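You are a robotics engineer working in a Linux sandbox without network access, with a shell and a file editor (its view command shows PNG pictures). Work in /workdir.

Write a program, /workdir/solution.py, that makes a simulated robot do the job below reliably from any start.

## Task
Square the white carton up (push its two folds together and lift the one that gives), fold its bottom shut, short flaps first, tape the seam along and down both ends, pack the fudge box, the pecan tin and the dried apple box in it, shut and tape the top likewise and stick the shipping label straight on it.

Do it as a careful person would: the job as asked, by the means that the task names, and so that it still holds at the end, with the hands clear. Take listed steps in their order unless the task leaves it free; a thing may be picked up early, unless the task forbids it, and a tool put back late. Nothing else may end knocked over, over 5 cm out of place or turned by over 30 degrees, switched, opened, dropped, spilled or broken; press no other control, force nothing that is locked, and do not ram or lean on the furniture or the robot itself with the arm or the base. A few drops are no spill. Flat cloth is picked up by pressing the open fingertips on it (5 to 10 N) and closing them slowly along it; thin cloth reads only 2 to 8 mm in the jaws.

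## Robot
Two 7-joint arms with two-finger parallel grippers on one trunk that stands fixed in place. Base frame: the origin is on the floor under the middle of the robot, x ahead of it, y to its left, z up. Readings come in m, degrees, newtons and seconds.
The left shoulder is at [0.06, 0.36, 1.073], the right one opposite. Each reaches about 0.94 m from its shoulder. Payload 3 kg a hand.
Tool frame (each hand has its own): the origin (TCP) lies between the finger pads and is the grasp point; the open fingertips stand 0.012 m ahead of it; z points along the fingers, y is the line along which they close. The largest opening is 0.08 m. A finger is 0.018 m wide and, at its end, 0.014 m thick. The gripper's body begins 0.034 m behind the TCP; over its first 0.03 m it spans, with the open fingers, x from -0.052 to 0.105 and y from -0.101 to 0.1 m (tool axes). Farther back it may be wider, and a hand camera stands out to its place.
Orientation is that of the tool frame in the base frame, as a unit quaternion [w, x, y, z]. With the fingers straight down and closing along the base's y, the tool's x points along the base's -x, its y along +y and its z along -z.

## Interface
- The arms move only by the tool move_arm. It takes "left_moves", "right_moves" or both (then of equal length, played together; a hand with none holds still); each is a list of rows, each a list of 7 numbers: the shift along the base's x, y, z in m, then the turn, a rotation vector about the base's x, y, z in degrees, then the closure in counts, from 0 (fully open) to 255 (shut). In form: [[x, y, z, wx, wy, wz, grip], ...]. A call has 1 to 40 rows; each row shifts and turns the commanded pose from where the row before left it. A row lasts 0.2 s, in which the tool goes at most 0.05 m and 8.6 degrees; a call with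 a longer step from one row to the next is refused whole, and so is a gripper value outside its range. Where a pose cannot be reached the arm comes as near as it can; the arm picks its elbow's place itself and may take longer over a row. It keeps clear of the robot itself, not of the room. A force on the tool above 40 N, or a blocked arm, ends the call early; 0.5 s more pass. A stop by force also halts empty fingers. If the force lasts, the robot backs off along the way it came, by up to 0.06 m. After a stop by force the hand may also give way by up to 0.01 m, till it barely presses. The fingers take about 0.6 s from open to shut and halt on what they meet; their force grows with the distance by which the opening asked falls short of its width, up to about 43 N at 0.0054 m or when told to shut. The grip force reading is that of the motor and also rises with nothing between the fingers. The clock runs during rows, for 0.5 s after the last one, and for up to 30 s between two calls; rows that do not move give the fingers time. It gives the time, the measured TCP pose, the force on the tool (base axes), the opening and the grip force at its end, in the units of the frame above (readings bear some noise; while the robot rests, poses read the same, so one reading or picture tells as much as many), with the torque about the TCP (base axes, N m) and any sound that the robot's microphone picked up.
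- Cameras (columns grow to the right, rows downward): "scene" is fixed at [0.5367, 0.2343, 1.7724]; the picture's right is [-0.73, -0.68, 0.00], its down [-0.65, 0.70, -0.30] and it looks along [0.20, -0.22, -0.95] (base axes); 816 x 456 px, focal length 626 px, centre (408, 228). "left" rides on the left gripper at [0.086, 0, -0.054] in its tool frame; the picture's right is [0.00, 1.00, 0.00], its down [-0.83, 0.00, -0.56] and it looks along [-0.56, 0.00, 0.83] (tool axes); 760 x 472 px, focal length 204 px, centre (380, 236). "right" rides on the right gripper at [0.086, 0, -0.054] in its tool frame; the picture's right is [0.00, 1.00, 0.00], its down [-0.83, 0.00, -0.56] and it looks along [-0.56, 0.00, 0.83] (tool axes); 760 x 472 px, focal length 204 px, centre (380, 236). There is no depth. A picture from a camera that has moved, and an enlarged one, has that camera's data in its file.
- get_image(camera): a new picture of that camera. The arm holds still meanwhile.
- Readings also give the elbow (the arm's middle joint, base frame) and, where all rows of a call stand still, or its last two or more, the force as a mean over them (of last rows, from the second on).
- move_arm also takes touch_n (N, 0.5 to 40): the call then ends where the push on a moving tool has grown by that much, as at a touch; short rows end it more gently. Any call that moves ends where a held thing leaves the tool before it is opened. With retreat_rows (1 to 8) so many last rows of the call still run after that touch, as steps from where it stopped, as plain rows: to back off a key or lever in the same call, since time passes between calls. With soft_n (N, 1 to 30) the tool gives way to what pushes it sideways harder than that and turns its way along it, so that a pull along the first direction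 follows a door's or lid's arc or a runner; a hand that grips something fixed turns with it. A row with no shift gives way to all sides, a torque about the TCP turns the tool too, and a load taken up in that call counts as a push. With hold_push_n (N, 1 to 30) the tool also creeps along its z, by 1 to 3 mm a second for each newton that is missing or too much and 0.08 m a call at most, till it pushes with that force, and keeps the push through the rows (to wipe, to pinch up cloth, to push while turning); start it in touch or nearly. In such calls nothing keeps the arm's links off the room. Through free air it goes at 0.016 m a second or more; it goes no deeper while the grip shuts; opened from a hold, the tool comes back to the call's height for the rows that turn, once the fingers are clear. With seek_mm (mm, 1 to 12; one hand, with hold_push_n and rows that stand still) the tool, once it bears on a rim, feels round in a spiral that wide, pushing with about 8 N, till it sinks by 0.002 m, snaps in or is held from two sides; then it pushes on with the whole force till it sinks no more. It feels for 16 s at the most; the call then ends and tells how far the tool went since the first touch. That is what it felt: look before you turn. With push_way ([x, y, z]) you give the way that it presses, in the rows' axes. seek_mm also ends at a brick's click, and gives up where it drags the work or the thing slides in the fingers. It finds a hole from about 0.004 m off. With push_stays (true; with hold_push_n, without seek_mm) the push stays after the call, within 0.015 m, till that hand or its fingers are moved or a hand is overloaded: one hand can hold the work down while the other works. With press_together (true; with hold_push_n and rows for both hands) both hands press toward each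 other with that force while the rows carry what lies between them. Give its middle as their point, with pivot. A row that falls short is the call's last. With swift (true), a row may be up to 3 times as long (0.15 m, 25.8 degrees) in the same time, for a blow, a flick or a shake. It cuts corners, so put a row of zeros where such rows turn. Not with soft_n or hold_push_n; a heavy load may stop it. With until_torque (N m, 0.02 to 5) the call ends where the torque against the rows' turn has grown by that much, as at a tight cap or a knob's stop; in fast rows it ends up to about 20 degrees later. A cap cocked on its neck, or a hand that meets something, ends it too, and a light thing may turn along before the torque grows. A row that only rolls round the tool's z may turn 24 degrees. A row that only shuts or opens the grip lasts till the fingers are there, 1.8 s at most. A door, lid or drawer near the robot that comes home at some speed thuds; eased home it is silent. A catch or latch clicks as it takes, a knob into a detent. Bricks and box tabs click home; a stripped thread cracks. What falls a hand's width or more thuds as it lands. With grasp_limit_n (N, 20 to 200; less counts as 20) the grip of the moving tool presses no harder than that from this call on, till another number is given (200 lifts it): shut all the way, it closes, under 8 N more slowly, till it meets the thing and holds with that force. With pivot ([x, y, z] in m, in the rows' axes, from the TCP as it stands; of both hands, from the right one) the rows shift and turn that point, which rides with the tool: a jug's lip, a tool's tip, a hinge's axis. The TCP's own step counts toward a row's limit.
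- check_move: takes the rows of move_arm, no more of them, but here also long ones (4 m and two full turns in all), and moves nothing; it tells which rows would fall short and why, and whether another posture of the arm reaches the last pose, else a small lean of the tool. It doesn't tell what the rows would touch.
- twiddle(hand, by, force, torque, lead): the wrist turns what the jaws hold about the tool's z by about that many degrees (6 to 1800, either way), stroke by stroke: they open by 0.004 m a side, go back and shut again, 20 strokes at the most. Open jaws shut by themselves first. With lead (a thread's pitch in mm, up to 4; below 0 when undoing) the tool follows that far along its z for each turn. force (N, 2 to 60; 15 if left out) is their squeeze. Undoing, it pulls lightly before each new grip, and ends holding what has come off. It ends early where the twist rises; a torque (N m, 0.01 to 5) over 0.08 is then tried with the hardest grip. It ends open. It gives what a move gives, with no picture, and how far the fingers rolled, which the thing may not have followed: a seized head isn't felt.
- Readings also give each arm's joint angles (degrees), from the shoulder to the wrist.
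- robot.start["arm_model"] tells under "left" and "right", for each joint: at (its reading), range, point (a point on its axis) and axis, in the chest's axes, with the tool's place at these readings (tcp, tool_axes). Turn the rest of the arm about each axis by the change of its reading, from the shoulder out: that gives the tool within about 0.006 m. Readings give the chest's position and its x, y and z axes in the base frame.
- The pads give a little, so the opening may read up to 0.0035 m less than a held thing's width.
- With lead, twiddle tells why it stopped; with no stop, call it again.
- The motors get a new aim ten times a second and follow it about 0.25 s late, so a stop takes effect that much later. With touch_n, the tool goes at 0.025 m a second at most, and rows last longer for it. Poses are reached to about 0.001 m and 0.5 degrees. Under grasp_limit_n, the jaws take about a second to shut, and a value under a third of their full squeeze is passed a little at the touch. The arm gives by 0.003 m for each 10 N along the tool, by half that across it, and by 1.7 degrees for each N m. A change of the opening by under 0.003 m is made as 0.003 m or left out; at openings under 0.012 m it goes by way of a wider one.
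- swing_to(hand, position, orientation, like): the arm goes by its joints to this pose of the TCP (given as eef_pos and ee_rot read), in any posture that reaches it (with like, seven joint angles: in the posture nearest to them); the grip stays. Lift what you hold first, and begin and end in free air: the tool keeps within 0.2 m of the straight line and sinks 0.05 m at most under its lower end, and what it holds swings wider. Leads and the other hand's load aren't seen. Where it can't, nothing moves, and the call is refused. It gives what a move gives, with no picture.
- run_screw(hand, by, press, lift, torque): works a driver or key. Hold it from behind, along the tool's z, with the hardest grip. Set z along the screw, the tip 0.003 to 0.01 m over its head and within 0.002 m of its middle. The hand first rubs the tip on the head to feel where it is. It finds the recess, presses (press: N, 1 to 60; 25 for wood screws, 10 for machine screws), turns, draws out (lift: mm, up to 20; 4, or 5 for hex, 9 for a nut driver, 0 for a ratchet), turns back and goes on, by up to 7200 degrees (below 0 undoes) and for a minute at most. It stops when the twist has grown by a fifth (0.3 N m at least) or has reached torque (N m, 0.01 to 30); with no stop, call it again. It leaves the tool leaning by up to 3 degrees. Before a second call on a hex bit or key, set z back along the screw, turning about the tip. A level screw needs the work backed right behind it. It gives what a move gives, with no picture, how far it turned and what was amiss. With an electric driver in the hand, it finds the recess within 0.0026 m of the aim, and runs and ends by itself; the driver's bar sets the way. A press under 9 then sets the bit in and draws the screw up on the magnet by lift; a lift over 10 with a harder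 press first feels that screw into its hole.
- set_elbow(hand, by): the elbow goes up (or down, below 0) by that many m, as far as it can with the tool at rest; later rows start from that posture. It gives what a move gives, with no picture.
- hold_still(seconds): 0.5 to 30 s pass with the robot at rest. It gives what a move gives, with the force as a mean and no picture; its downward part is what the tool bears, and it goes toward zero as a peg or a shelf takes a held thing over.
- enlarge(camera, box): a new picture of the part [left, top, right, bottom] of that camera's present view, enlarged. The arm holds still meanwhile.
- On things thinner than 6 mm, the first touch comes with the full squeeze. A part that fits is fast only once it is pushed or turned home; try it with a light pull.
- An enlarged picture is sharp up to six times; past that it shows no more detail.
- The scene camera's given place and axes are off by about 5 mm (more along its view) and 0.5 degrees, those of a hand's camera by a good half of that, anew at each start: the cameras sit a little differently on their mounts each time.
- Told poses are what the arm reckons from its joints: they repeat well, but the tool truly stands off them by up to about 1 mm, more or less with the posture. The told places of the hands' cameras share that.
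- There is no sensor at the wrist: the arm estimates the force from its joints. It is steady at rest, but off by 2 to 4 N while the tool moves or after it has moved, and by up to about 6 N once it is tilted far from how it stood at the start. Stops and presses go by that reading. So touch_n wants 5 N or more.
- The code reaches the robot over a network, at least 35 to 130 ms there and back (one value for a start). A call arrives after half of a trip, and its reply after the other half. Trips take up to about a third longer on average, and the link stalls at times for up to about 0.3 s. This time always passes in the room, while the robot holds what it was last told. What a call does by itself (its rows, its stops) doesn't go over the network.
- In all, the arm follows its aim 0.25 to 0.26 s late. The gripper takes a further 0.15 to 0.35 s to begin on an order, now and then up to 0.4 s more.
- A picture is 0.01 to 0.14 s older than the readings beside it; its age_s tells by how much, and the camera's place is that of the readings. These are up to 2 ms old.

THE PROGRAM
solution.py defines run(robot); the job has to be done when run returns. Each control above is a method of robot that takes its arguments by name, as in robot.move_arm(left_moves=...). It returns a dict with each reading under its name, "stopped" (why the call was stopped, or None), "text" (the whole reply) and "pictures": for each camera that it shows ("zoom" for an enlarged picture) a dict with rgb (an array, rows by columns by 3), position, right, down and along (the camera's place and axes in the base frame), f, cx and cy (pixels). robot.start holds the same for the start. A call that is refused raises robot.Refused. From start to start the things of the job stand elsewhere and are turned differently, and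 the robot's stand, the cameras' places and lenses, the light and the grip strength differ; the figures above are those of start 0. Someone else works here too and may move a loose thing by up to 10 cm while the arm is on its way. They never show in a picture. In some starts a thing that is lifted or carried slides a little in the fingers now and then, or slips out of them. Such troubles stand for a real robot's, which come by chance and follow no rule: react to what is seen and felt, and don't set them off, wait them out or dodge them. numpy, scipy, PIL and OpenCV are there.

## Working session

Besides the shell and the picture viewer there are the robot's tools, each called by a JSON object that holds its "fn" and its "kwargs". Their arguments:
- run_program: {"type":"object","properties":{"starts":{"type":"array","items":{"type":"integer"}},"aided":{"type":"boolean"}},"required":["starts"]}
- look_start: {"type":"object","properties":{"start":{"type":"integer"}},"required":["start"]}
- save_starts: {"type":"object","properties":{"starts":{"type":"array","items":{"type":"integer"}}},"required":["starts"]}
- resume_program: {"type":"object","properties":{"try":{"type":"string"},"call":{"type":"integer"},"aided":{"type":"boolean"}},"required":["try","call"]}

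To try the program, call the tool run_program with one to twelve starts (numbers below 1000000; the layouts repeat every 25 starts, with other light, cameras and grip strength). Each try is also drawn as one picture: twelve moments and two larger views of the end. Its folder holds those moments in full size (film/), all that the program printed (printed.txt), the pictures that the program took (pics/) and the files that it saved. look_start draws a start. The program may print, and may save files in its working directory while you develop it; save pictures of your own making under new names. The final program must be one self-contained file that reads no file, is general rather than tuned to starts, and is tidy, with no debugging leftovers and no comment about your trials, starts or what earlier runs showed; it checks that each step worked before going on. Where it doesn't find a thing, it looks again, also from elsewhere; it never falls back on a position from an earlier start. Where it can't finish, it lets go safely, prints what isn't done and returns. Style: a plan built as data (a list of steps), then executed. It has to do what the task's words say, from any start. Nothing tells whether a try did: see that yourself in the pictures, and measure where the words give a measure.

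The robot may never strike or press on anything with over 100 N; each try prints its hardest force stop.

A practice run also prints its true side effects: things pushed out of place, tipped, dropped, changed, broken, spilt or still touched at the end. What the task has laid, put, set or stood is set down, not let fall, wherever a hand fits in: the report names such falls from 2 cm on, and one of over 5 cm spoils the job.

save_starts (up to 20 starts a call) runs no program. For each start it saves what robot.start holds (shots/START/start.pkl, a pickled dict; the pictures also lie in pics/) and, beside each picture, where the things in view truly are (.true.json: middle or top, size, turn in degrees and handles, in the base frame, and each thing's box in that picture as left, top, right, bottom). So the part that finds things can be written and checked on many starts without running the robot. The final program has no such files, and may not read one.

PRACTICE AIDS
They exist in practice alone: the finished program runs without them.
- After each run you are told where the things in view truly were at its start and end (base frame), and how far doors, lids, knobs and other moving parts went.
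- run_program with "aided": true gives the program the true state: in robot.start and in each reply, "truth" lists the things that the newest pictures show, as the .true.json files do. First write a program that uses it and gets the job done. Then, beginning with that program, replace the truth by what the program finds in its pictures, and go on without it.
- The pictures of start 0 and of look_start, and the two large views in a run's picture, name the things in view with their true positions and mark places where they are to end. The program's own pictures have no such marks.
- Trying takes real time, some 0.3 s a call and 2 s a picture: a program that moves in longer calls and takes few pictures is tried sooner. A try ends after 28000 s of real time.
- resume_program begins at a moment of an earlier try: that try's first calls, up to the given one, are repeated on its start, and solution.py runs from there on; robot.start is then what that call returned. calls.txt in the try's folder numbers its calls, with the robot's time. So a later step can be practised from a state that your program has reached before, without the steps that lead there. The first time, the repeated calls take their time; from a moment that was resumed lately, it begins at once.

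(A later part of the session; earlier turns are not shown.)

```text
truly, parts that move: white carton left bottom flap turns from 90 (shut) to 0 (open) degrees: 0 at the start, 0 to 107.5 on the way, 89.7 at the end; white carton front bottom flap turns from 90 (shut) to 0 (open) degrees: 0 at the start, -3.7 to 90.3 on the way, 90 at the end; white carton left wall turns from 90 (shut) to 0 (open) degrees: 2 at the start, 2 to 94 on the way, 87.4 at the end; white carton back bottom flap turns from 90 (shut) to 0 (open) degrees: 0 at the start, -2.7 to 90.3 on the way, 90 at the end; white carton left top flap turns from 90 (shut) to 0 (open) degrees: 0 at the start, -125.6 to 101.1 on the way, 89.9 at the end; white carton front top flap turns from 90 (shut) to 0 (open) degrees: 0 at the start, -36.4 to 90.3 on the way, 90.2 at the end; white carton right bottom flap turns from 90 (shut) to 0 (open) degrees: -0 at the start, -0 to 105.9 on the way, 89.7 at the end; white carton back wall turns from 90 (shut) to 0 (open) degrees: 178 at the start, 86 to 178 on the way, 92.6 at the end
The carton is packed, taped and labelled.

start 307: the program ran to its end; ended at 1032 s after 527 calls; force stops 0; side effects: none; picture: runs/083_start307/film.png
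truly, at the start (base frame, m): fudge box middle [0.704, -0.075, 0.758], turned -59.0 degrees; white carton inside top [0.648, 0.241, 0.818], turned -85.0 degrees; pecan tin middle [0.902, 0.202, 0.771], turned -104.0 degrees; dried apple box middle [0.696, -0.199, 0.76], turned -162.0 degrees; shipping label middle [0.849, -0.073, 0.815], turned -120.0 degrees; white carton left bottom flap middle [0.605, 0.272, 0.748], turned to 0.0 degrees (shut 90.0, open 0.0); white carton front bottom flap middle [0.604, 0.237, 0.742], turned to 0.0 degrees (shut 90.0, open 0.0); white carton left wall middle [0.689, 0.28, 0.748], turned to 2.0 degrees (shut 90.0, open 0.0); white carton left top flap middle [0.774, 0.288, 0.748], turned to 0.0 degrees (shut 90.0, open 0.0); label feeder middle [0.872, -0.086, 0.777], turned -120.0 degrees; white carton right bottom flap middle [0.625, 0.053, 0.744], turned to -0.0 degrees (shut 90.0, open 0.0); white carton back bottom flap middle [0.618, 0.087, 0.751], turned to 0.0 degrees (shut 90.0, open 0.0); white carton front top flap middle [0.781, 0.253, 0.742], turned to 0.0 degrees (shut 90.0, open 0.0); white carton back wall middle [0.706, 0.096, 0.751], turned to 178.0 degrees (shut 90.0, open 0.0); blue tape gun middle [0.743, 0.563, 0.769], turned -24.0 degrees; white carton back top flap middle [0.795, 0.104, 0.751], turned to 0.0 degrees (shut 90.0, open 0.0)
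truly, at the end (base frame, m): white carton middle [0.731, 0.196, 0.792], turned -93.0 degrees; shipping label middle [0.628, 0.186, 0.845], turned -3.0 degrees; white carton left top flap middle [0.66, 0.27, 0.839], turned to 89.9 degrees (shut 90.0, open 0.0); white carton right top flap middle [0.65, 0.123, 0.839], turned to 89.9 degrees (shut 90.0, open 0.0); white carton left wall middle [0.66, 0.308, 0.792], turned to 87.4 degrees (shut 90.0, open 0.0); white carton right wall middle [0.649, 0.085, 0.792], turned to 87.4 degrees (shut 90.0, open 0.0); blue tape gun middle [0.743, 0.557, 0.769], turned -23.0 degrees; white carton back top flap middle [0.616, 0.195, 0.843], turned to 90.3 degrees (shut 90.0, open 0.0); white carton front top flap middle [0.693, 0.198, 0.843], turned to 90.2 degrees (shut 90.0, open 0.0); white carton back wall middle [0.578, 0.197, 0.792], turned to 92.6 degrees (shut 90.0, open 0.0); label feeder middle [0.872, -0.086, 0.777], turned -120.0 degrees
truly, parts that move: white carton left bottom flap turns from 90 (shut) to 0 (open) degrees: 0 at the start, 0 to 108.6 on the way, 89.7 at the end; white carton front bottom flap turns from 90 (shut) to 0 (open) degrees: 0 at the start, -3.5 to 90.3 on the way, 90 at the end; white carton left wall turns from 90 (shut) to 0 (open) degrees: 2 at the start, 2 to 94.5 on the way, 87.4 at the end; white carton left top flap turns from 90 (shut) to 0 (open) degrees: 0 at the start, -127.5 to 101 on the way, 89.9 at the end; white carton right bottom flap turns from 90 (shut) to 0 (open) degrees: -0 at the start, -0 to 105 on the way, 89.7 at the end; white carton back bottom flap turns from 90 (shut) to 0 (open) degrees: 0 at the start, -2.5 to 90.3 on the way, 90 at the end; white carton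 front top flap turns from 90 (shut) to 0 (open) degrees: 0 at the start, -36.2 to 90.3 on the way, 90.2 at the end; white carton back wall turns from 90 (shut) to 0 (open) degrees: 178 at the start, 85.5 to 178 on the way, 92.6 at the end
The carton is packed, taped and labelled.

start 308: the program ran to its end; ended at 1162 s after 625 calls; force stops 0; side effects: none; picture: runs/083_start308/film.png
truly, at the start (base frame, m): fudge box middle [0.796, -0.383, 0.758], turned -105.0 degrees; white carton inside top [0.64, 0.161, 0.818], turned -84.0 degrees; pecan tin middle [0.655, -0.159, 0.771], turned -134.0 degrees; dried apple box middle [0.663, -0.307, 0.76], turned -121.0 degrees; shipping label middle [0.794, -0.209, 0.815], turned -72.0 degrees; white carton left bottom flap middle [0.596, 0.192, 0.748], turned to 0.0 degrees (shut 90.0, open 0.0); white carton left wall middle [0.681, 0.201, 0.748], turned to 2.0 degrees (shut 90.0, open 0.0); white carton front bottom flap middle [0.596, 0.156, 0.742], turned to 0.0 degrees (shut 90.0, open 0.0); white carton left top flap middle [0.765, 0.21, 0.748], turned to 0.0 degrees (shut 90.0, open 0.0); white carton front top flap middle [0.773, 0.175, 0.742], turned to 0.0 degrees (shut 90.0, open 0.0); white carton back bottom flap middle [0.612, 0.007, 0.751], turned to 0.0 degrees (shut 90.0, open 0.0); white carton back wall middle [0.7, 0.017, 0.751], turned to 178.0 degrees (shut 90.0, open 0.0); label feeder middle [0.819, -0.201, 0.777], turned -72.0 degrees; white carton back top flap middle [0.789, 0.026, 0.751], turned to 0.0 degrees (shut 90.0, open 0.0); blue tape gun middle [0.842, 0.502, 0.769], turned -2.0 degrees; leaflet middle [0.988, 0.175, 0.873], turned -93.0 degrees
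truly, at the end (base frame, m): white carton middle [0.758, 0.123, 0.792], turned -93.0 degrees; shipping label middle [0.656, 0.111, 0.845], turned -3.0 degrees; white carton right top flap middle [0.675, 0.051, 0.839], turned to 89.9 degrees (shut 90.0, open 0.0); white carton left top flap middle [0.687, 0.198, 0.839], turned to 89.9 degrees (shut 90.0, open 0.0); white carton right wall middle [0.675, 0.013, 0.792], turned to 87.4 degrees (shut 90.0, open 0.0); white carton left wall middle [0.688, 0.236, 0.792], turned to 87.4 degrees (shut 90.0, open 0.0); white carton back top flap middle [0.643, 0.124, 0.843], turned to 90.2 degrees (shut 90.0, open 0.0); white carton front top flap middle [0.72, 0.126, 0.843], turned to 90.2 degrees (shut 90.0, open 0.0); blue tape gun middle [0.839, 0.5, 0.769], turned -3.0 degrees; white carton back wall middle [0.604, 0.126, 0.792], turned to 92.6 degrees (shut 90.0, open 0.0); label feeder middle [0.819, -0.201, 0.777], turned -72.0 degrees; white carton back bottom flap middle [0.643, 0.124, 0.742], turned to 90.0 degrees (shut 90.0, open 0.0); white carton front bottom flap middle [0.72, 0.126, 0.742], turned to 90.0 degrees (shut 90.0, open 0.0); leaflet middle [0.988, 0.175, 0.873], turned -93.0 degrees
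truly, parts that move: white carton left bottom flap turns from 90 (shut) to 0 (open) degrees: 0 at the start, 0 to 107.8 on the way, 89.7 at the end; white carton left wall turns from 90 (shut) to 0 (open) degrees: 2 at the start, 2 to 93.6 on the way, 87.4 at the end; white carton front bottom flap turns from 90 (shut) to 0 (open) degrees: 0 at the start, -3.9 to 90.3 on the way, 90 at the end; white carton left top flap turns from 90 (shut) to 0 (open) degrees: 0 at the start, -125.8 to 101.2 on the way, 89.9 at the end; white carton front top flap turns from 90 (shut) to 0 (open) degrees: 0 at the start, -36.1 to 90.3 on the way, 90.2 at the end; white carton back bottom flap turns from 90 (shut) to 0 (open) degrees: 0 at the start, -5.8 to 90.3 on the way, 90 at the end; white carton back wall turns from 90 (shut) to 0 (open) degrees: 178 at the start, 86.4 to 178 on the way, 92.6 at the end; white carton back top flap turns from 90 (shut) to 0 (open) degrees: 0 at the start, -19.9 to 90.3 on the way, 90.2 at the end
Could not tape one half of the bottom: a move was stopped (stopped in row 4 (left hand): the held thing left the tool; the commanded pose is now the measured one).
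Could not pack the fudge box: the fudge box can't be reached.
The carton is packed, taped and labelled.

start 309: the program did not end by itself; ended at 5 s after 3 calls; force stops 0; side effects: none; picture: runs/083_start309/film.png
truly, at the start (base frame, m): fudge box middle [0.588, -0.221, 0.758], turned -84.0 degrees; white carton inside top [0.715, 0.224, 0.818], turned -105.0 degrees; pecan tin middle [0.805, -0.27, 0.771], turned 52.0 degrees; dried apple box middle [0.698, -0.265, 0.76], turned -170.0 degrees; shipping label middle [0.834, -0.15, 0.815], turned -89.0 degrees; white carton back bottom flap middle [0.634, 0.09, 0.751], turned to 0.0 degrees (shut 90.0, open 0.0); white carton front bottom flap middle [0.672, 0.235, 0.742], turned to 0.0 degrees (shut 90.0, open 0.0); white carton left bottom flap middle [0.685, 0.268, 0.748], turned to 0.0 degrees (shut 90.0, open 0.0); white carton right bottom flap middle [0.629, 0.055, 0.744], turned to -0.0 degrees (shut 90.0, open 0.0); label feeder middle [0.86, -0.15, 0.777], turned -89.0 degrees; white carton back wall middle [0.72, 0.068, 0.751], turned to 178.0 degrees (shut 90.0, open 0.0); white carton right wall middle [0.711, 0.033, 0.744], turned to 2.0 degrees (shut 90.0, open 0.0); white carton left wall middle [0.767, 0.247, 0.748], turned to 2.0 degrees (shut 90.0, open 0.0); white carton right top flap middle [0.794, 0.012, 0.744], turned to -0.0 degrees (shut 90.0, open 0.0); white carton back top flap middle [0.806, 0.045, 0.751], turned to 0.0 degrees (shut 90.0, open 0.0); white carton front top flap middle [0.844, 0.19, 0.742], turned to 0.0 degrees (shut 90.0, open 0.0)
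truly, at the end (base frame, m): fudge box middle [0.588, -0.221, 0.758], turned -84.0 degrees; white carton inside top [0.715, 0.224, 0.818], turned -105.0 degrees; pecan tin middle [0.805, -0.27, 0.771], turned 52.0 degrees; dried apple box middle [0.698, -0.265, 0.76], turned -170.0 degrees; shipping label middle [0.834, -0.15, 0.815], turned -89.0 degrees; blue tape gun middle [0.747, 0.537, 0.769], turned -4.0 degrees; label feeder middle [0.86, -0.15, 0.777], turned -89.0 degrees
truly, parts that move: white carton back bottom flap turns from 90 (shut) to 0 (open) degrees: 0 at the start, 0 to 0 on the way, 0 at the end; white carton front bottom flap turns from 90 (shut) to 0 (open) degrees: 0 at the start, 0 to 0 on the way, 0 at the end; white carton left bottom flap turns from 90 (shut) to 0 (open) degrees: 0 at the start, 0 to 0 on the way, 0 at the end; white carton right bottom flap turns from 90 (shut) to 0 (open) degrees: -0 at the start, -0 to -0 on the way, -0 at the end; white carton back wall turns from 90 (shut) to 0 (open) degrees: 178 at the start, 178 to 178 on the way, 178 at the end; white carton right wall turns from 90 (shut) to 0 (open) degrees: 2 at the start, 2 to 2 on the way, 2 at the end; white carton left wall turns from 90 (shut) to 0 (open) degrees: 2 at the start, 2 to 2 on the way, 2 at the end; white carton right top flap turns from 90 (shut) to 0 (open) degrees: -0 at the start, -0 to -0 on the way, -0 at the end

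start 310: the program ran to its end; ended at 1007 s after 522 calls; force stops 0; side effects: none; picture: runs/083_start310/film.png
truly, at the start (base frame, m): fudge box middle [0.633, -0.282, 0.758], turned 72.0 degrees; white carton inside top [0.684, 0.137, 0.818], turned -103.0 degrees; pecan tin middle [0.803, -0.396, 0.771], turned -93.0 degrees; dried apple box middle [0.589, -0.49, 0.76], turned 102.0 degrees; shipping label middle [0.771, -0.23, 0.815], turned -104.0 degrees; white carton left bottom flap middle [0.652, 0.18, 0.748], turned to 0.0 degrees (shut 90.0, open 0.0); white carton front bottom flap middle [0.641, 0.147, 0.742], turned to 0.0 degrees (shut 90.0, open 0.0); white carton back bottom flap middle [0.608, 0.0, 0.751], turned to 0.0 degrees (shut 90.0, open 0.0); white carton left wall middle [0.735, 0.161, 0.748], turned to 2.0 degrees (shut 90.0, open 0.0); white carton right bottom flap middle [0.604, -0.035, 0.744], turned to -0.0 degrees (shut 90.0, open 0.0); white carton back wall middle [0.694, -0.019, 0.751], turned to 178.0 degrees (shut 90.0, open 0.0); white carton right wall middle [0.686, -0.054, 0.744], turned to 2.0 degrees (shut 90.0, open 0.0); white carton left top flap middle [0.818, 0.142, 0.748], turned to 0.0 degrees (shut 90.0, open 0.0); white carton front top flap middle [0.814, 0.107, 0.742], turned to 0.0 degrees (shut 90.0, open 0.0); white carton back top flap middle [0.781, -0.039, 0.751], turned to 0.0 degrees (shut 90.0, open 0.0)
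truly, at the end (base frame, m): white carton middle [0.752, 0.125, 0.792], turned -87.0 degrees; shipping label middle [0.647, 0.104, 0.845], turned 2.0 degrees; white carton left top flap middle [0.674, 0.192, 0.839], turned to 89.9 degrees (shut 90.0, open 0.0); white carton right top flap middle [0.678, 0.044, 0.839], turned to 89.9 degrees (shut 90.0, open 0.0); white carton left wall middle [0.671, 0.23, 0.792], turned to 87.4 degrees (shut 90.0, open 0.0); white carton right wall middle [0.681, 0.006, 0.792], turned to 87.4 degrees (shut 90.0, open 0.0); white carton back top flap middle [0.637, 0.113, 0.843], turned to 90.2 degrees (shut 90.0, open 0.0); white carton front top flap middle [0.714, 0.123, 0.843], turned to 90.2 degrees (shut 90.0, open 0.0); label feeder middle [0.796, -0.236, 0.777], turned -104.0 degrees; white carton back wall middle [0.599, 0.111, 0.792], turned to 92.6 degrees (shut 90.0, open 0.0); blue tape gun middle [0.911, 0.344, 0.769], turned -23.0 degrees; white carton front bottom flap middle [0.714, 0.123, 0.742], turned to 90.0 degrees (shut 90.0, open 0.0)
truly, parts that move: white carton left bottom flap turns from 90 (shut) to 0 (open) degrees: 0 at the start, 0 to 108.6 on the way, 89.7 at the end; white carton front bottom flap turns from 90 (shut) to 0 (open) degrees: 0 at the start, -3.2 to 90.3 on the way, 90 at the end; white carton back bottom flap turns from 90 (shut) to 0 (open) degrees: 0 at the start, -1.3 to 90.3 on the way, 90 at the end; white carton left wall turns from 90 (shut) to 0 (open) degrees: 2 at the start, 2 to 94.7 on the way, 87.4 at the end; white carton right bottom flap turns from 90 (shut) to 0 (open) degrees: -0 at the start, -0 to 107.1 on the way, 89.7 at the end; white carton back wall turns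 from 90 (shut) to 0 (open) degrees: 178 at the start, 85.3 to 178 on the way, 92.6 at the end; white carton right wall turns from 90 (shut) to 0 (open) degrees: 2 at the start, 2 to 87.5 on the way, 87.4 at the end; white carton left top flap turns from 90 (shut) to 0 (open) degrees: 0 at the start, -125.7 to 101 on the way, 89.9 at the end
The carton is packed, taped and labelled.

start 311: the program ran to its end; ended at 441 s after 235 calls; force stops 0; side effects: none; picture: runs/083_start311/film.png
truly, at the start (base frame, m): fudge box middle [0.7, -0.147, 0.758], turned -40.0 degrees; white carton inside top [0.729, 0.366, 0.818], turned -104.0 degrees; pecan tin middle [0.871, 0.015, 0.771], turned -132.0 degrees; dried apple box middle [0.774, -0.267, 0.76], turned -175.0 degrees; shipping label middle [0.924, -0.132, 0.815], turned -98.0 degrees; white carton front bottom flap middle [0.686, 0.376, 0.742], turned to 0.0 degrees (shut 90.0, open 0.0); white carton back bottom flap middle [0.65, 0.231, 0.751], turned to 0.0 degrees (shut 90.0, open 0.0); white carton left bottom flap middle [0.698, 0.41, 0.748], turned to 0.0 degrees (shut 90.0, open 0.0); white carton right bottom flap middle [0.646, 0.196, 0.744], turned to -0.0 degrees (shut 90.0, open 0.0); white carton left wall middle [0.781, 0.389, 0.748], turned to 2.0 degrees (shut 90.0, open 0.0); white carton back wall middle [0.736, 0.21, 0.751], turned to 178.0 degrees (shut 90.0, open 0.0); white carton right wall middle [0.728, 0.175, 0.744], turned to 2.0 degrees (shut 90.0, open 0.0); white carton left top flap middle [0.863, 0.369, 0.748], turned to 0.0 degrees (shut 90.0, open 0.0); white carton front top flap middle [0.859, 0.334, 0.742], turned to 0.0 degrees (shut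 90.0, open 0.0); white carton back top flap middle [0.823, 0.188, 0.751], turned to 0.0 degrees (shut 90.0, open 0.0); white carton right top flap middle [0.81, 0.155, 0.744], turned to -0.0 degrees (shut 90.0, open 0.0)
truly, at the end (base frame, m): white carton middle [0.679, 0.06, 0.866], turned -65.0 degrees; fudge box middle [0.701, -0.39, 0.758], turned -40.0 degrees; white carton inside top [0.749, 0.093, 0.911], turned -65.0 degrees; pecan tin middle [0.641, -0.249, 0.771], turned -132.0 degrees; dried apple box middle [0.774, -0.267, 0.76], turned -175.0 degrees; shipping label middle [0.924, -0.132, 0.815], turned -98.0 degrees; white carton left bottom flap middle [0.717, 0.156, 0.914], turned to 88.4 degrees (shut 90.0, open 0.0); white carton right bottom flap middle [0.783, 0.022, 0.923], turned to 75.3 degrees (shut 90.0, open 0.0); white carton front bottom flap middle [0.691, 0.066, 0.953], turned to 20.1 degrees (shut 90.0, open 0.0); white carton back bottom flap middle [0.822, 0.12, 0.955], turned to -1.4 degrees (shut 90.0, open 0.0); white carton left wall middle [0.703, 0.191, 0.866], turned to 87.4 degrees (shut 90.0, open 0.0); white carton right wall middle [0.798, -0.012, 0.866], turned to 87.4 degrees (shut 90.0, open 0.0); white carton back wall middle [0.821, 0.119, 0.866], turned to 92.6 degrees (shut 90.0, open 0.0); white carton left top flap middle [0.703, 0.191, 0.782], turned to -0.0 degrees (shut 90.0, open 0.0); white carton right top flap middle [0.797, -0.012, 0.782], turned to 0.0 degrees (shut 90.0, open 0.0); white carton front top flap middle [0.679, 0.06, 0.778], turned to 0.2 degrees (shut 90.0, open 0.0)
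truly, parts that move: white carton front bottom flap turns from 90 (shut) to 0 (open) degrees: 0 at the start, -3.2 to 39.5 on the way, 20.1 at the end; white carton back bottom flap turns from 90 (shut) to 0 (open) degrees: 0 at the start, -3.9 to 1.8 on the way, -1.4 at the end; white carton left bottom flap turns from 90 (shut) to 0 (open) degrees: 0 at the start, 0 to 107.6 on the way, 88.4 at the end; white carton right bottom flap turns from 90 (shut) to 0 (open) degrees: -0 at the start, -0 to 107.3 on the way, 75.3 at the end; white carton left wall turns from 90 (shut) to 0 (open) degrees: 2 at the start, 2 to 94 on the way, 87.4 at the end; white carton back wall turns from 90 (shut) to 0 (open) degrees: 178 at the start, 86 to 178 on the way, 92.6 at the end; white carton right wall turns from 90 (shut) to 0 (open) degrees: 2 at the start, 2 to 94 on the way, 87.4 at the end; white carton left top flap turns from 90 (shut) to 0 (open) degrees: 0 at the start, 0 to 0 on the way, -0 at the end
Could not fold the bottom's long flaps: the left hand fell short of its aim.
Could not fold the bottom's long flaps: the left hand fell short of its aim.
Could not fold the bottom's long flaps: the left hand fell short of its aim.
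Could not fold the bottom's short flaps: the right hand fell short of its aim.
Could not fold the bottom's short flaps: the right hand fell short of its aim.
Could not fold the bottom's short flaps: the right hand fell short of its aim.
Could not fold the bottom's short flaps: the right hand fell short of its aim.
Could not fold the bottom's short flaps: the right hand fell short of its aim.
Could not fold the bottom's short flaps: the right hand fell short of its aim.
Not done: fold the bottom's short flaps; fold the bottom's long flaps; tape one half of the bottom; turn the carton round; tape the other half of the bottom; lay the carton on its side; stand it on its bottom; spread the top's short flaps; spread the top's long flaps; pack the fudge box; pack the pecan tin; pack the dried apple box; fold the top's short flaps; fold the top's long flaps; tape one half of the top; turn the carton round again; tape the other half of the top; lay the label on the lid; press the label down; put the tape gun back.

start 314: the program ran to its end; ended at 1069 s after 541 calls; force stops 0; side effects: none; picture: runs/083_start314/film.png
truly, at the start (base frame, m): fudge box middle [0.709, -0.354, 0.758], turned 6.0 degrees; white carton inside top [0.696, 0.142, 0.818], turned -90.0 degrees; pecan tin middle [0.604, -0.224, 0.771], turned 53.0 degrees; dried apple box middle [0.556, -0.345, 0.76], turned 163.0 degrees; shipping label middle [0.769, -0.222, 0.815], turned -77.0 degrees; white carton left bottom flap middle [0.655, 0.177, 0.748], turned to 0.0 degrees (shut 90.0, open 0.0); white carton front bottom flap middle [0.652, 0.142, 0.742], turned to 0.0 degrees (shut 90.0, open 0.0); label feeder middle [0.794, -0.217, 0.777], turned -77.0 degrees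; white carton right bottom flap middle [0.657, -0.043, 0.744], turned to -0.0 degrees (shut 90.0, open 0.0); white carton left wall middle [0.74, 0.178, 0.748], turned to 2.0 degrees (shut 90.0, open 0.0); white carton back bottom flap middle [0.653, -0.008, 0.751], turned to 0.0 degrees (shut 90.0, open 0.0); white carton right wall middle [0.742, -0.043, 0.744], turned to 2.0 degrees (shut 90.0, open 0.0); white carton back wall middle [0.742, -0.007, 0.751], turned to 178.0 degrees (shut 90.0, open 0.0); blue tape gun middle [0.739, 0.376, 0.769], turned 3.0 degrees; white carton left top flap middle [0.825, 0.178, 0.748], turned to 0.0 degrees (shut 90.0, open 0.0); white carton back top flap middle [0.83, -0.007, 0.751], turned to 0.0 degrees (shut 90.0, open 0.0)
truly, at the end (base frame, m): white carton middle [0.778, 0.112, 0.792], turned -93.0 degrees; shipping label middle [0.675, 0.096, 0.845], turned -3.0 degrees; white carton left top flap middle [0.707, 0.186, 0.839], turned to 89.9 degrees (shut 90.0, open 0.0); blue tape gun middle [0.736, 0.376, 0.769], turned 3.0 degrees; white carton right top flap middle [0.696, 0.039, 0.839], turned to 89.9 degrees (shut 90.0, open 0.0); white carton left wall middle [0.707, 0.224, 0.792], turned to 87.4 degrees (shut 90.0, open 0.0); white carton right wall middle [0.696, 0.001, 0.792], turned to 87.4 degrees (shut 90.0, open 0.0); white carton back top flap middle [0.663, 0.111, 0.843], turned to 90.2 degrees (shut 90.0, open 0.0); white carton front top flap middle [0.74, 0.114, 0.843], turned to 90.2 degrees (shut 90.0, open 0.0); label feeder middle [0.794, -0.217, 0.777], turned -77.0 degrees; white carton back wall middle [0.625, 0.114, 0.792], turned to 92.6 degrees (shut 90.0, open 0.0); white carton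 back bottom flap middle [0.663, 0.111, 0.742], turned to 90.0 degrees (shut 90.0, open 0.0); white carton front bottom flap middle [0.74, 0.114, 0.742], turned to 90.0 degrees (shut 90.0, open 0.0)
truly, parts that move: white carton left bottom flap turns from 90 (shut) to 0 (open) degrees: 0 at the start, 0 to 107.8 on the way, 89.7 at the end; white carton front bottom flap turns from 90 (shut) to 0 (open) degrees: 0 at the start, -3.6 to 90.3 on the way, 90 at the end; white carton right bottom flap turns from 90 (shut) to 0 (open) degrees: -0 at the start, -0 to 106.5 on the way, 89.7 at the end; white carton left wall turns from 90 (shut) to 0 (open) degrees: 2 at the start, 2 to 93.4 on the way, 87.4 at the end; white carton back bottom flap turns from 90 (shut) to 0 (open) degrees: 0 at the start, -3.1 to 90.3 on the way, 90 at the end; white carton right wall turns from 90 (shut) to 0 (open) degrees: 2 at the start, 2 to 93.4 on the way, 87.4 at the end; white carton back wall turns from 90 (shut) to 0 (open) degrees: 178 at the start, 86.6 to 178 on the way, 92.6 at the end; white carton left top flap turns from 90 (shut) to 0 (open) degrees: 0 at the start, -125.1 to 101.1 on the way, 89.9 at the end
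The carton is packed, taped and labelled.

start 316: the program ran to its end; ended at 1137 s after 607 calls; force stops 0; side effects: none; picture: runs/083_start316/film.png
truly, at the start (base frame, m): fudge box middle [0.646, -0.033, 0.758], turned 176.0 degrees; white carton inside top [0.654, 0.344, 0.818], turned -75.0 degrees; pecan tin middle [0.815, 0.08, 0.771], turned -21.0 degrees; dried apple box middle [0.734, -0.157, 0.76], turned 37.0 degrees; shipping label middle [0.867, -0.046, 0.815], turned -106.0 degrees; white carton left bottom flap middle [0.606, 0.367, 0.748], turned to 0.0 degrees (shut 90.0, open 0.0); white carton front bottom flap middle [0.611, 0.332, 0.742], turned to 0.0 degrees (shut 90.0, open 0.0); white carton left wall middle [0.688, 0.389, 0.748], turned to 2.0 degrees (shut 90.0, open 0.0); white carton left top flap middle [0.77, 0.412, 0.748], turned to 0.0 degrees (shut 90.0, open 0.0); white carton front top flap middle [0.783, 0.379, 0.742], turned to 0.0 degrees (shut 90.0, open 0.0); white carton back bottom flap middle [0.651, 0.187, 0.751], turned to 0.0 degrees (shut 90.0, open 0.0)
truly, at the end (base frame, m): white carton middle [0.72, 0.159, 0.792], turned -96.0 degrees; shipping label middle [0.616, 0.153, 0.845], turned -7.0 degrees; white carton right top flap middle [0.634, 0.091, 0.839], turned to 89.9 degrees (shut 90.0, open 0.0); white carton left top flap middle [0.653, 0.237, 0.839], turned to 89.9 degrees (shut 90.0, open 0.0); white carton right wall middle [0.632, 0.053, 0.792], turned to 87.4 degrees (shut 90.0, open 0.0); white carton left wall middle [0.655, 0.275, 0.792], turned to 87.4 degrees (shut 90.0, open 0.0); white carton back top flap middle [0.605, 0.165, 0.843], turned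 to 90.2 degrees (shut 90.0, open 0.0); white carton front top flap middle [0.682, 0.163, 0.843], turned to 90.2 degrees (shut 90.0, open 0.0); white carton back wall middle [0.567, 0.169, 0.792], turned to 92.6 degrees (shut 90.0, open 0.0); blue tape gun middle [0.83, 0.586, 0.769], turned 6.0 degrees; white carton front bottom flap middle [0.682, 0.163, 0.742], turned to 90.0 degrees (shut 90.0, open 0.0); leaflet middle [1.053, 0.29, 0.873], turned -71.0 degrees; label feeder middle [0.892, -0.054, 0.777], turned -106.0 degrees
truly, parts that move: white carton left bottom flap turns from 90 (shut) to 0 (open) degrees: 0 at the start, 0 to 107.5 on the way, 89.7 at the end; white carton front bottom flap turns from 90 (shut) to 0 (open) degrees: 0 at the start, -4 to 90.3 on the way, 90 at the end; white carton left wall turns from 90 (shut) to 0 (open) degrees: 2 at the start, 2 to 93.3 on the way, 87.4 at the end; white carton left top flap turns from 90 (shut) to 0 (open) degrees: 0 at the start, -125.3 to 101.2 on the way, 89.9 at the end; white carton front top flap turns from 90 (shut) to 0 (open) degrees: 0 at the start, -35.9 to 90.3 on the way, 90.2 at the end; white carton back bottom flap turns from 90 (shut) to 0 (open) degrees: 0 at the start, -1.2 to 90.3 on the way, 90 at the end; white carton back wall turns from 90 (shut) to 0 (open) degrees: 178 at the start, 86.7 to 178 on the way, 92.6 at the end; white carton back top flap turns from 90 (shut) to 0 (open) degrees: 0 at the start, -17 to 90.3 on the way, 90.2 at the end
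The carton is packed, taped and labelled.

start 320: the program ran to its end; ended at 1397 s after 680 calls; force stops 0; side effects: none; picture: runs/083_start320/film.png
truly, at the start (base frame, m): white carton middle [0.659, 0.304, 0.742], turned 111.0 degrees; fudge box middle [0.625, 0.081, 0.758], turned 106.0 degrees; white carton inside top [0.701, 0.32, 0.818], turned 111.0 degrees; pecan tin middle [0.804, -0.048, 0.771], turned 113.0 degrees; dried apple box middle [0.689, -0.113, 0.76], turned 78.0 degrees; shipping label middle [0.749, 0.097, 0.815], turned -101.0 degrees; white carton back top flap middle [0.522, 0.411, 0.751], turned to 0.0 degrees (shut 90.0, open 0.0); white carton back wall middle [0.605, 0.443, 0.751], turned to 178.0 degrees (shut 90.0, open 0.0); white carton front top flap middle [0.577, 0.271, 0.742], turned to 0.0 degrees (shut 90.0, open 0.0); white carton left top flap middle [0.593, 0.24, 0.748], turned to 0.0 degrees (shut 90.0, open 0.0); white carton left wall middle [0.672, 0.271, 0.748], turned to 2.0 degrees (shut 90.0, open 0.0); white carton back bottom flap middle [0.688, 0.476, 0.751], turned to 0.0 degrees (shut 90.0, open 0.0); label feeder middle [0.774, 0.092, 0.777], turned -101.0 degrees; white carton front bottom flap middle [0.742, 0.336, 0.742], turned to 0.0 degrees (shut 90.0, open 0.0); white carton left bottom flap middle [0.751, 0.302, 0.748], turned to 0.0 degrees (shut 90.0, open 0.0)
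truly, at the end (base frame, m): white carton middle [0.669, 0.325, 0.792], turned -98.0 degrees; shipping label middle [0.566, 0.322, 0.845], turned -8.0 degrees; white carton right top flap middle [0.581, 0.26, 0.839], turned to 89.9 degrees (shut 90.0, open 0.0); white carton left top flap middle [0.605, 0.406, 0.839], turned to 89.9 degrees (shut 90.0, open 0.0); white carton right wall middle [0.577, 0.222, 0.792], turned to 87.4 degrees (shut 90.0, open 0.0); white carton left wall middle [0.609, 0.444, 0.792], turned to 87.4 degrees (shut 90.0, open 0.0); blue tape gun middle [0.754, 0.703, 0.769], turned -19.0 degrees; white carton back top flap middle [0.554, 0.335, 0.843], turned to 90.2 degrees (shut 90.0, open 0.0); white carton front top flap middle [0.632, 0.33, 0.843], turned to 90.2 degrees (shut 90.0, open 0.0); white carton back wall middle [0.517, 0.341, 0.792], turned to 92.6 degrees (shut 90.0, open 0.0); label feeder middle [0.774, 0.092, 0.777], turned -101.0 degrees; white carton front bottom flap middle [0.632, 0.33, 0.742], turned to 90.0 degrees (shut 90.0, open 0.0)
truly, parts that move: white carton back top flap turns from 90 (shut) to 0 (open) degrees: 0 at the start, -17.4 to 90.3 on the way, 90.2 at the end; white carton back wall turns from 90 (shut) to 0 (open) degrees: 178 at the start, 84 to 178 on the way, 92.6 at the end; white carton front top flap turns from 90 (shut) to 0 (open) degrees: 0 at the start, -38.8 to 90.3 on the way, 90.2 at the end; white carton left top flap turns from 90 (shut) to 0 (open) degrees: 0 at the start, -126.7 to 101.3 on the way, 89.9 at the end; white carton left wall turns from 90 (shut) to 0 (open) degrees: 2 at the start, 2 to 96 on the way, 87.4 at the end; white carton back bottom flap turns from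 90 (shut) to 0 (open) degrees: 0 at the start, -1.1 to 90.3 on the way, 90 at the end; white carton front bottom flap turns from 90 (shut) to 0 (open) degrees: 0 at the start, -2.9 to 90.3 on the way, 90 at the end; white carton left bottom flap turns from 90 (shut) to 0 (open) degrees: 0 at the start, 0 to 108.2 on the way, 89.7 at the end
Could not tape one half of the top: a move was stopped (stopped in row 12 (left hand): the held thing left the tool; the commanded pose is now the measured one).
Could not tape one half of the top: a move was stopped (stopped in row 13 (left hand): the held thing left the tool; the commanded pose is now the measured one).
The carton is packed, taped and labelled.

start 323: the program ran to its end; ended at 1219 s after 619 calls; force stops 0; side effects: none; picture: runs/083_start323/film.png
truly, at the start (base frame, m): fudge box middle [0.533, -0.323, 0.758], turned -120.0 degrees; white carton inside top [0.664, 0.105, 0.818], turned -106.0 degrees; pecan tin middle [0.549, -0.19, 0.771], turned 29.0 degrees; dried apple box middle [0.662, -0.412, 0.76], turned 108.0 degrees; shipping label middle [0.695, -0.249, 0.815], turned -103.0 degrees; label feeder middle [0.72, -0.255, 0.777], turned -103.0 degrees; white carton left bottom flap middle [0.635, 0.15, 0.748], turned to 0.0 degrees (shut 90.0, open 0.0); white carton front bottom flap middle [0.622, 0.118, 0.742], turned to 0.0 degrees (shut 90.0, open 0.0); white carton right bottom flap middle [0.575, -0.061, 0.744], turned to -0.0 degrees (shut 90.0, open 0.0); white carton right wall middle [0.656, -0.085, 0.744], turned to 2.0 degrees (shut 90.0, open 0.0); white carton left wall middle [0.717, 0.127, 0.748], turned to 2.0 degrees (shut 90.0, open 0.0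); white carton back bottom flap middle [0.581, -0.027, 0.751], turned to 0.0 degrees (shut 90.0, open 0.0); white carton back wall middle [0.666, -0.051, 0.751], turned to 178.0 degrees (shut 90.0, open 0.0); white carton back top flap middle [0.752, -0.075, 0.751], turned to 0.0 degrees (shut 90.0, open 0.0); white carton left top flap middle [0.798, 0.104, 0.748], turned to 0.0 degrees (shut 90.0, open 0.0); white carton front top flap middle [0.793, 0.069, 0.742], turned to 0.0 degrees (shut 90.0, open 0.0)
truly, at the end (base frame, m): white carton middle [0.702, 0.094, 0.792], turned -104.0 degrees; shipping label middle [0.598, 0.098, 0.845], turned -13.0 degrees; white carton right top flap middle [0.608, 0.037, 0.839], turned to 89.9 degrees (shut 90.0, open 0.0); white carton left top flap middle [0.646, 0.18, 0.839], turned to 89.9 degrees (shut 90.0, open 0.0); white carton right wall middle [0.601, 0.0, 0.792], turned to 87.4 degrees (shut 90.0, open 0.0); white carton left wall middle [0.653, 0.217, 0.792], turned to 87.4 degrees (shut 90.0, open 0.0); blue tape gun middle [0.825, 0.324, 0.769], turned -17.0 degrees; white carton back top flap middle [0.589, 0.114, 0.843], turned to 90.2 degrees (shut 90.0, open 0.0); white carton front top flap middle [0.665, 0.103, 0.843], turned to 90.2 degrees (shut 90.0, open 0.0); white carton back wall middle [0.551, 0.123, 0.792], turned to 92.6 degrees (shut 90.0, open 0.0); label feeder middle [0.72, -0.255, 0.777], turned -103.0 degrees; white carton front bottom flap middle [0.665, 0.103, 0.742], turned to 90.0 degrees (shut 90.0, open 0.0)
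truly, parts that move: white carton left bottom flap turns from 90 (shut) to 0 (open) degrees: 0 at the start, 0 to 109 on the way, 89.7 at the end; white carton front bottom flap turns from 90 (shut) to 0 (open) degrees: 0 at the start, -3.5 to 90.3 on the way, 90 at the end; white carton right bottom flap turns from 90 (shut) to 0 (open) degrees: -0 at the start, -0 to 107.1 on the way, 89.7 at the end; white carton right wall turns from 90 (shut) to 0 (open) degrees: 2 at the start, 2 to 93.9 on the way, 87.4 at the end; white carton left wall turns from 90 (shut) to 0 (open) degrees: 2 at the start, 2 to 93.9 on the way, 87.4 at the end; white carton back bottom flap turns from 90 (shut) to 0 (open) degrees: 0 at the start, -1.2 to 90.3 on the way, 90 at the end; white carton back wall turns from 90 (shut) to 0 (open) degrees: 178 at the start, 86.1 to 178 on the way, 92.6 at the end; white carton back top flap turns from 90 (shut) to 0 (open) degrees: 0 at the start, -17 to 90.3 on the way, 90.2 at the end
Could not tape the other half of the top: a move was stopped (stopped in row 7 (left hand): the held thing left the tool; the commanded pose is now the measured one).
Could not tape the other half of the top: a move was stopped (stopped in row 4 (left hand): the held thing left the tool; the commanded pose is now the measured one).
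The carton is packed, taped and labelled.
```

```bash
cd /workdir; ls -la runs/083_start309 runs/083_start309/pics; cat runs/083_start309/printed.txt; cat runs/083_start309/calls.txt | cut -c1-300; ls runs/083_start311; cat runs/083_start311/calls.txt | cut -c1-200 | sed -n 60,130p
```

```text
runs/083_start309:
total 1108
drwxr-xr-x   4 agent agent   4096 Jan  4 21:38 .
drwxr-xr-x 241 agent agent  12288 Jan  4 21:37 ..
-rw-r--r--   1 agent agent     53 Jan  1  1970 calls.txt
drwxr-xr-x   2 agent agent   4096 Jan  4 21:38 film
-rw-r--r--   1 agent agent 989405 Jan  1  1970 film.png
drwxr-xr-x   2 agent agent   4096 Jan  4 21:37 pics
-rw-r--r--   1 agent agent      0 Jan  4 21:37 printed.txt
-rw-r--r--   1 agent agent 112391 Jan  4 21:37 solution.py

runs/083_start309/pics:
total 2304
drwxr-xr-x 2 agent agent   4096 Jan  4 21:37 .
drwxr-xr-x 4 agent agent   4096 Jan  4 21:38 ..
-rw-r--r-- 1 agent agent    194 Jan  1  1970 000_left.json
-rw-r--r-- 1 agent agent 446285 Jan  1  1970 000_left.png
-rw-r--r-- 1 agent agent    197 Jan  1  1970 000_right.json
-rw-r--r-- 1 agent agent 396722 Jan  1  1970 000_right.png
-rw-r--r-- 1 agent agent    198 Jan  1  1970 000_scene.json
-rw-r--r-- 1 agent agent 619364 Jan  1  1970 000_scene.png
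-rw-r--r-- 1 agent agent    192 Jan  1  1970 002_left.json
-rw-r--r-- 1 agent agent 452853 Jan  1  1970 002_left.png
-rw-r--r-- 1 agent agent    193 Jan  1  1970 003_right.json
-rw-r--r-- 1 agent agent 407797 Jan  1  1970 003_right.png
1 3.3 s move_arm
2 3.4 s get_image
3 5.0 s get_image
calls.txt
film
film.png
pics
printed.txt
solution.py
60 145.0 s move_arm
61 145.1 s get_image
62 146.0 s get_image
63 153.6 s move_arm
64 155.0 s move_arm
65 158.8 s move_arm
66 166.0 s move_arm
67 167.8 s move_arm
68 169.4 s move_arm
69 172.0 s move_arm
70 177.2 s move_arm
71 180.0 s move_arm
72 181.4 s move_arm
73 184.2 s move_arm
74 185.1 s move_arm
75 185.9 s move_arm
76 187.9 s swing_to
77 188.0 s get_image
78 188.3 s get_image
79 192.0 s swing_to
80 196.2 s move_arm
81 197.5 s move_arm
82 199.1 s move_arm
83 204.3 s move_arm
84 205.5 s move_arm
85 206.5 s move_arm
86 208.7 s move_arm
87 208.8 s get_image
88 208.9 s get_image
89 212.9 s move_arm
90 214.5 s move_arm
91 217.1 s move_arm
92 220.9 s move_arm
93 222.7 s move_arm
94 223.9 s move_arm
95 224.1 s get_image
96 227.9 s move_arm
97 230.6 s move_arm
98 232.6 s move_arm
99 234.0 s move_arm
100 234.1 s get_image
101 236.3 s move_arm
102 238.0 s move_arm
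103 239.6 s move_arm
104 242.2 s move_arm
105 243.8 s move_arm
106 245.0 s move_arm
107 245.8 s move_arm
108 246.7 s move_arm
109 247.7 s move_arm
110 248.9 s move_arm
111 249.9 s move_arm
112 252.0 s move_arm
113 254.4 s swing_to
114 256.9 s move_arm
115 257.1 s get_image
116 257.2 s get_image
117 260.1 s move_arm
118 262.5 s move_arm
119 264.5 s move_arm
120 266.5 s move_arm
121 267.8 s move_arm
122 267.9 s get_image
123 271.6 s move_arm
124 274.2 s move_arm
125 276.2 s move_arm
126 277.9 s move_arm
127 278.0 s get_image
128 280.7 s swing_to
129 282.8 s swing_to
130 284.5 s move_arm
```

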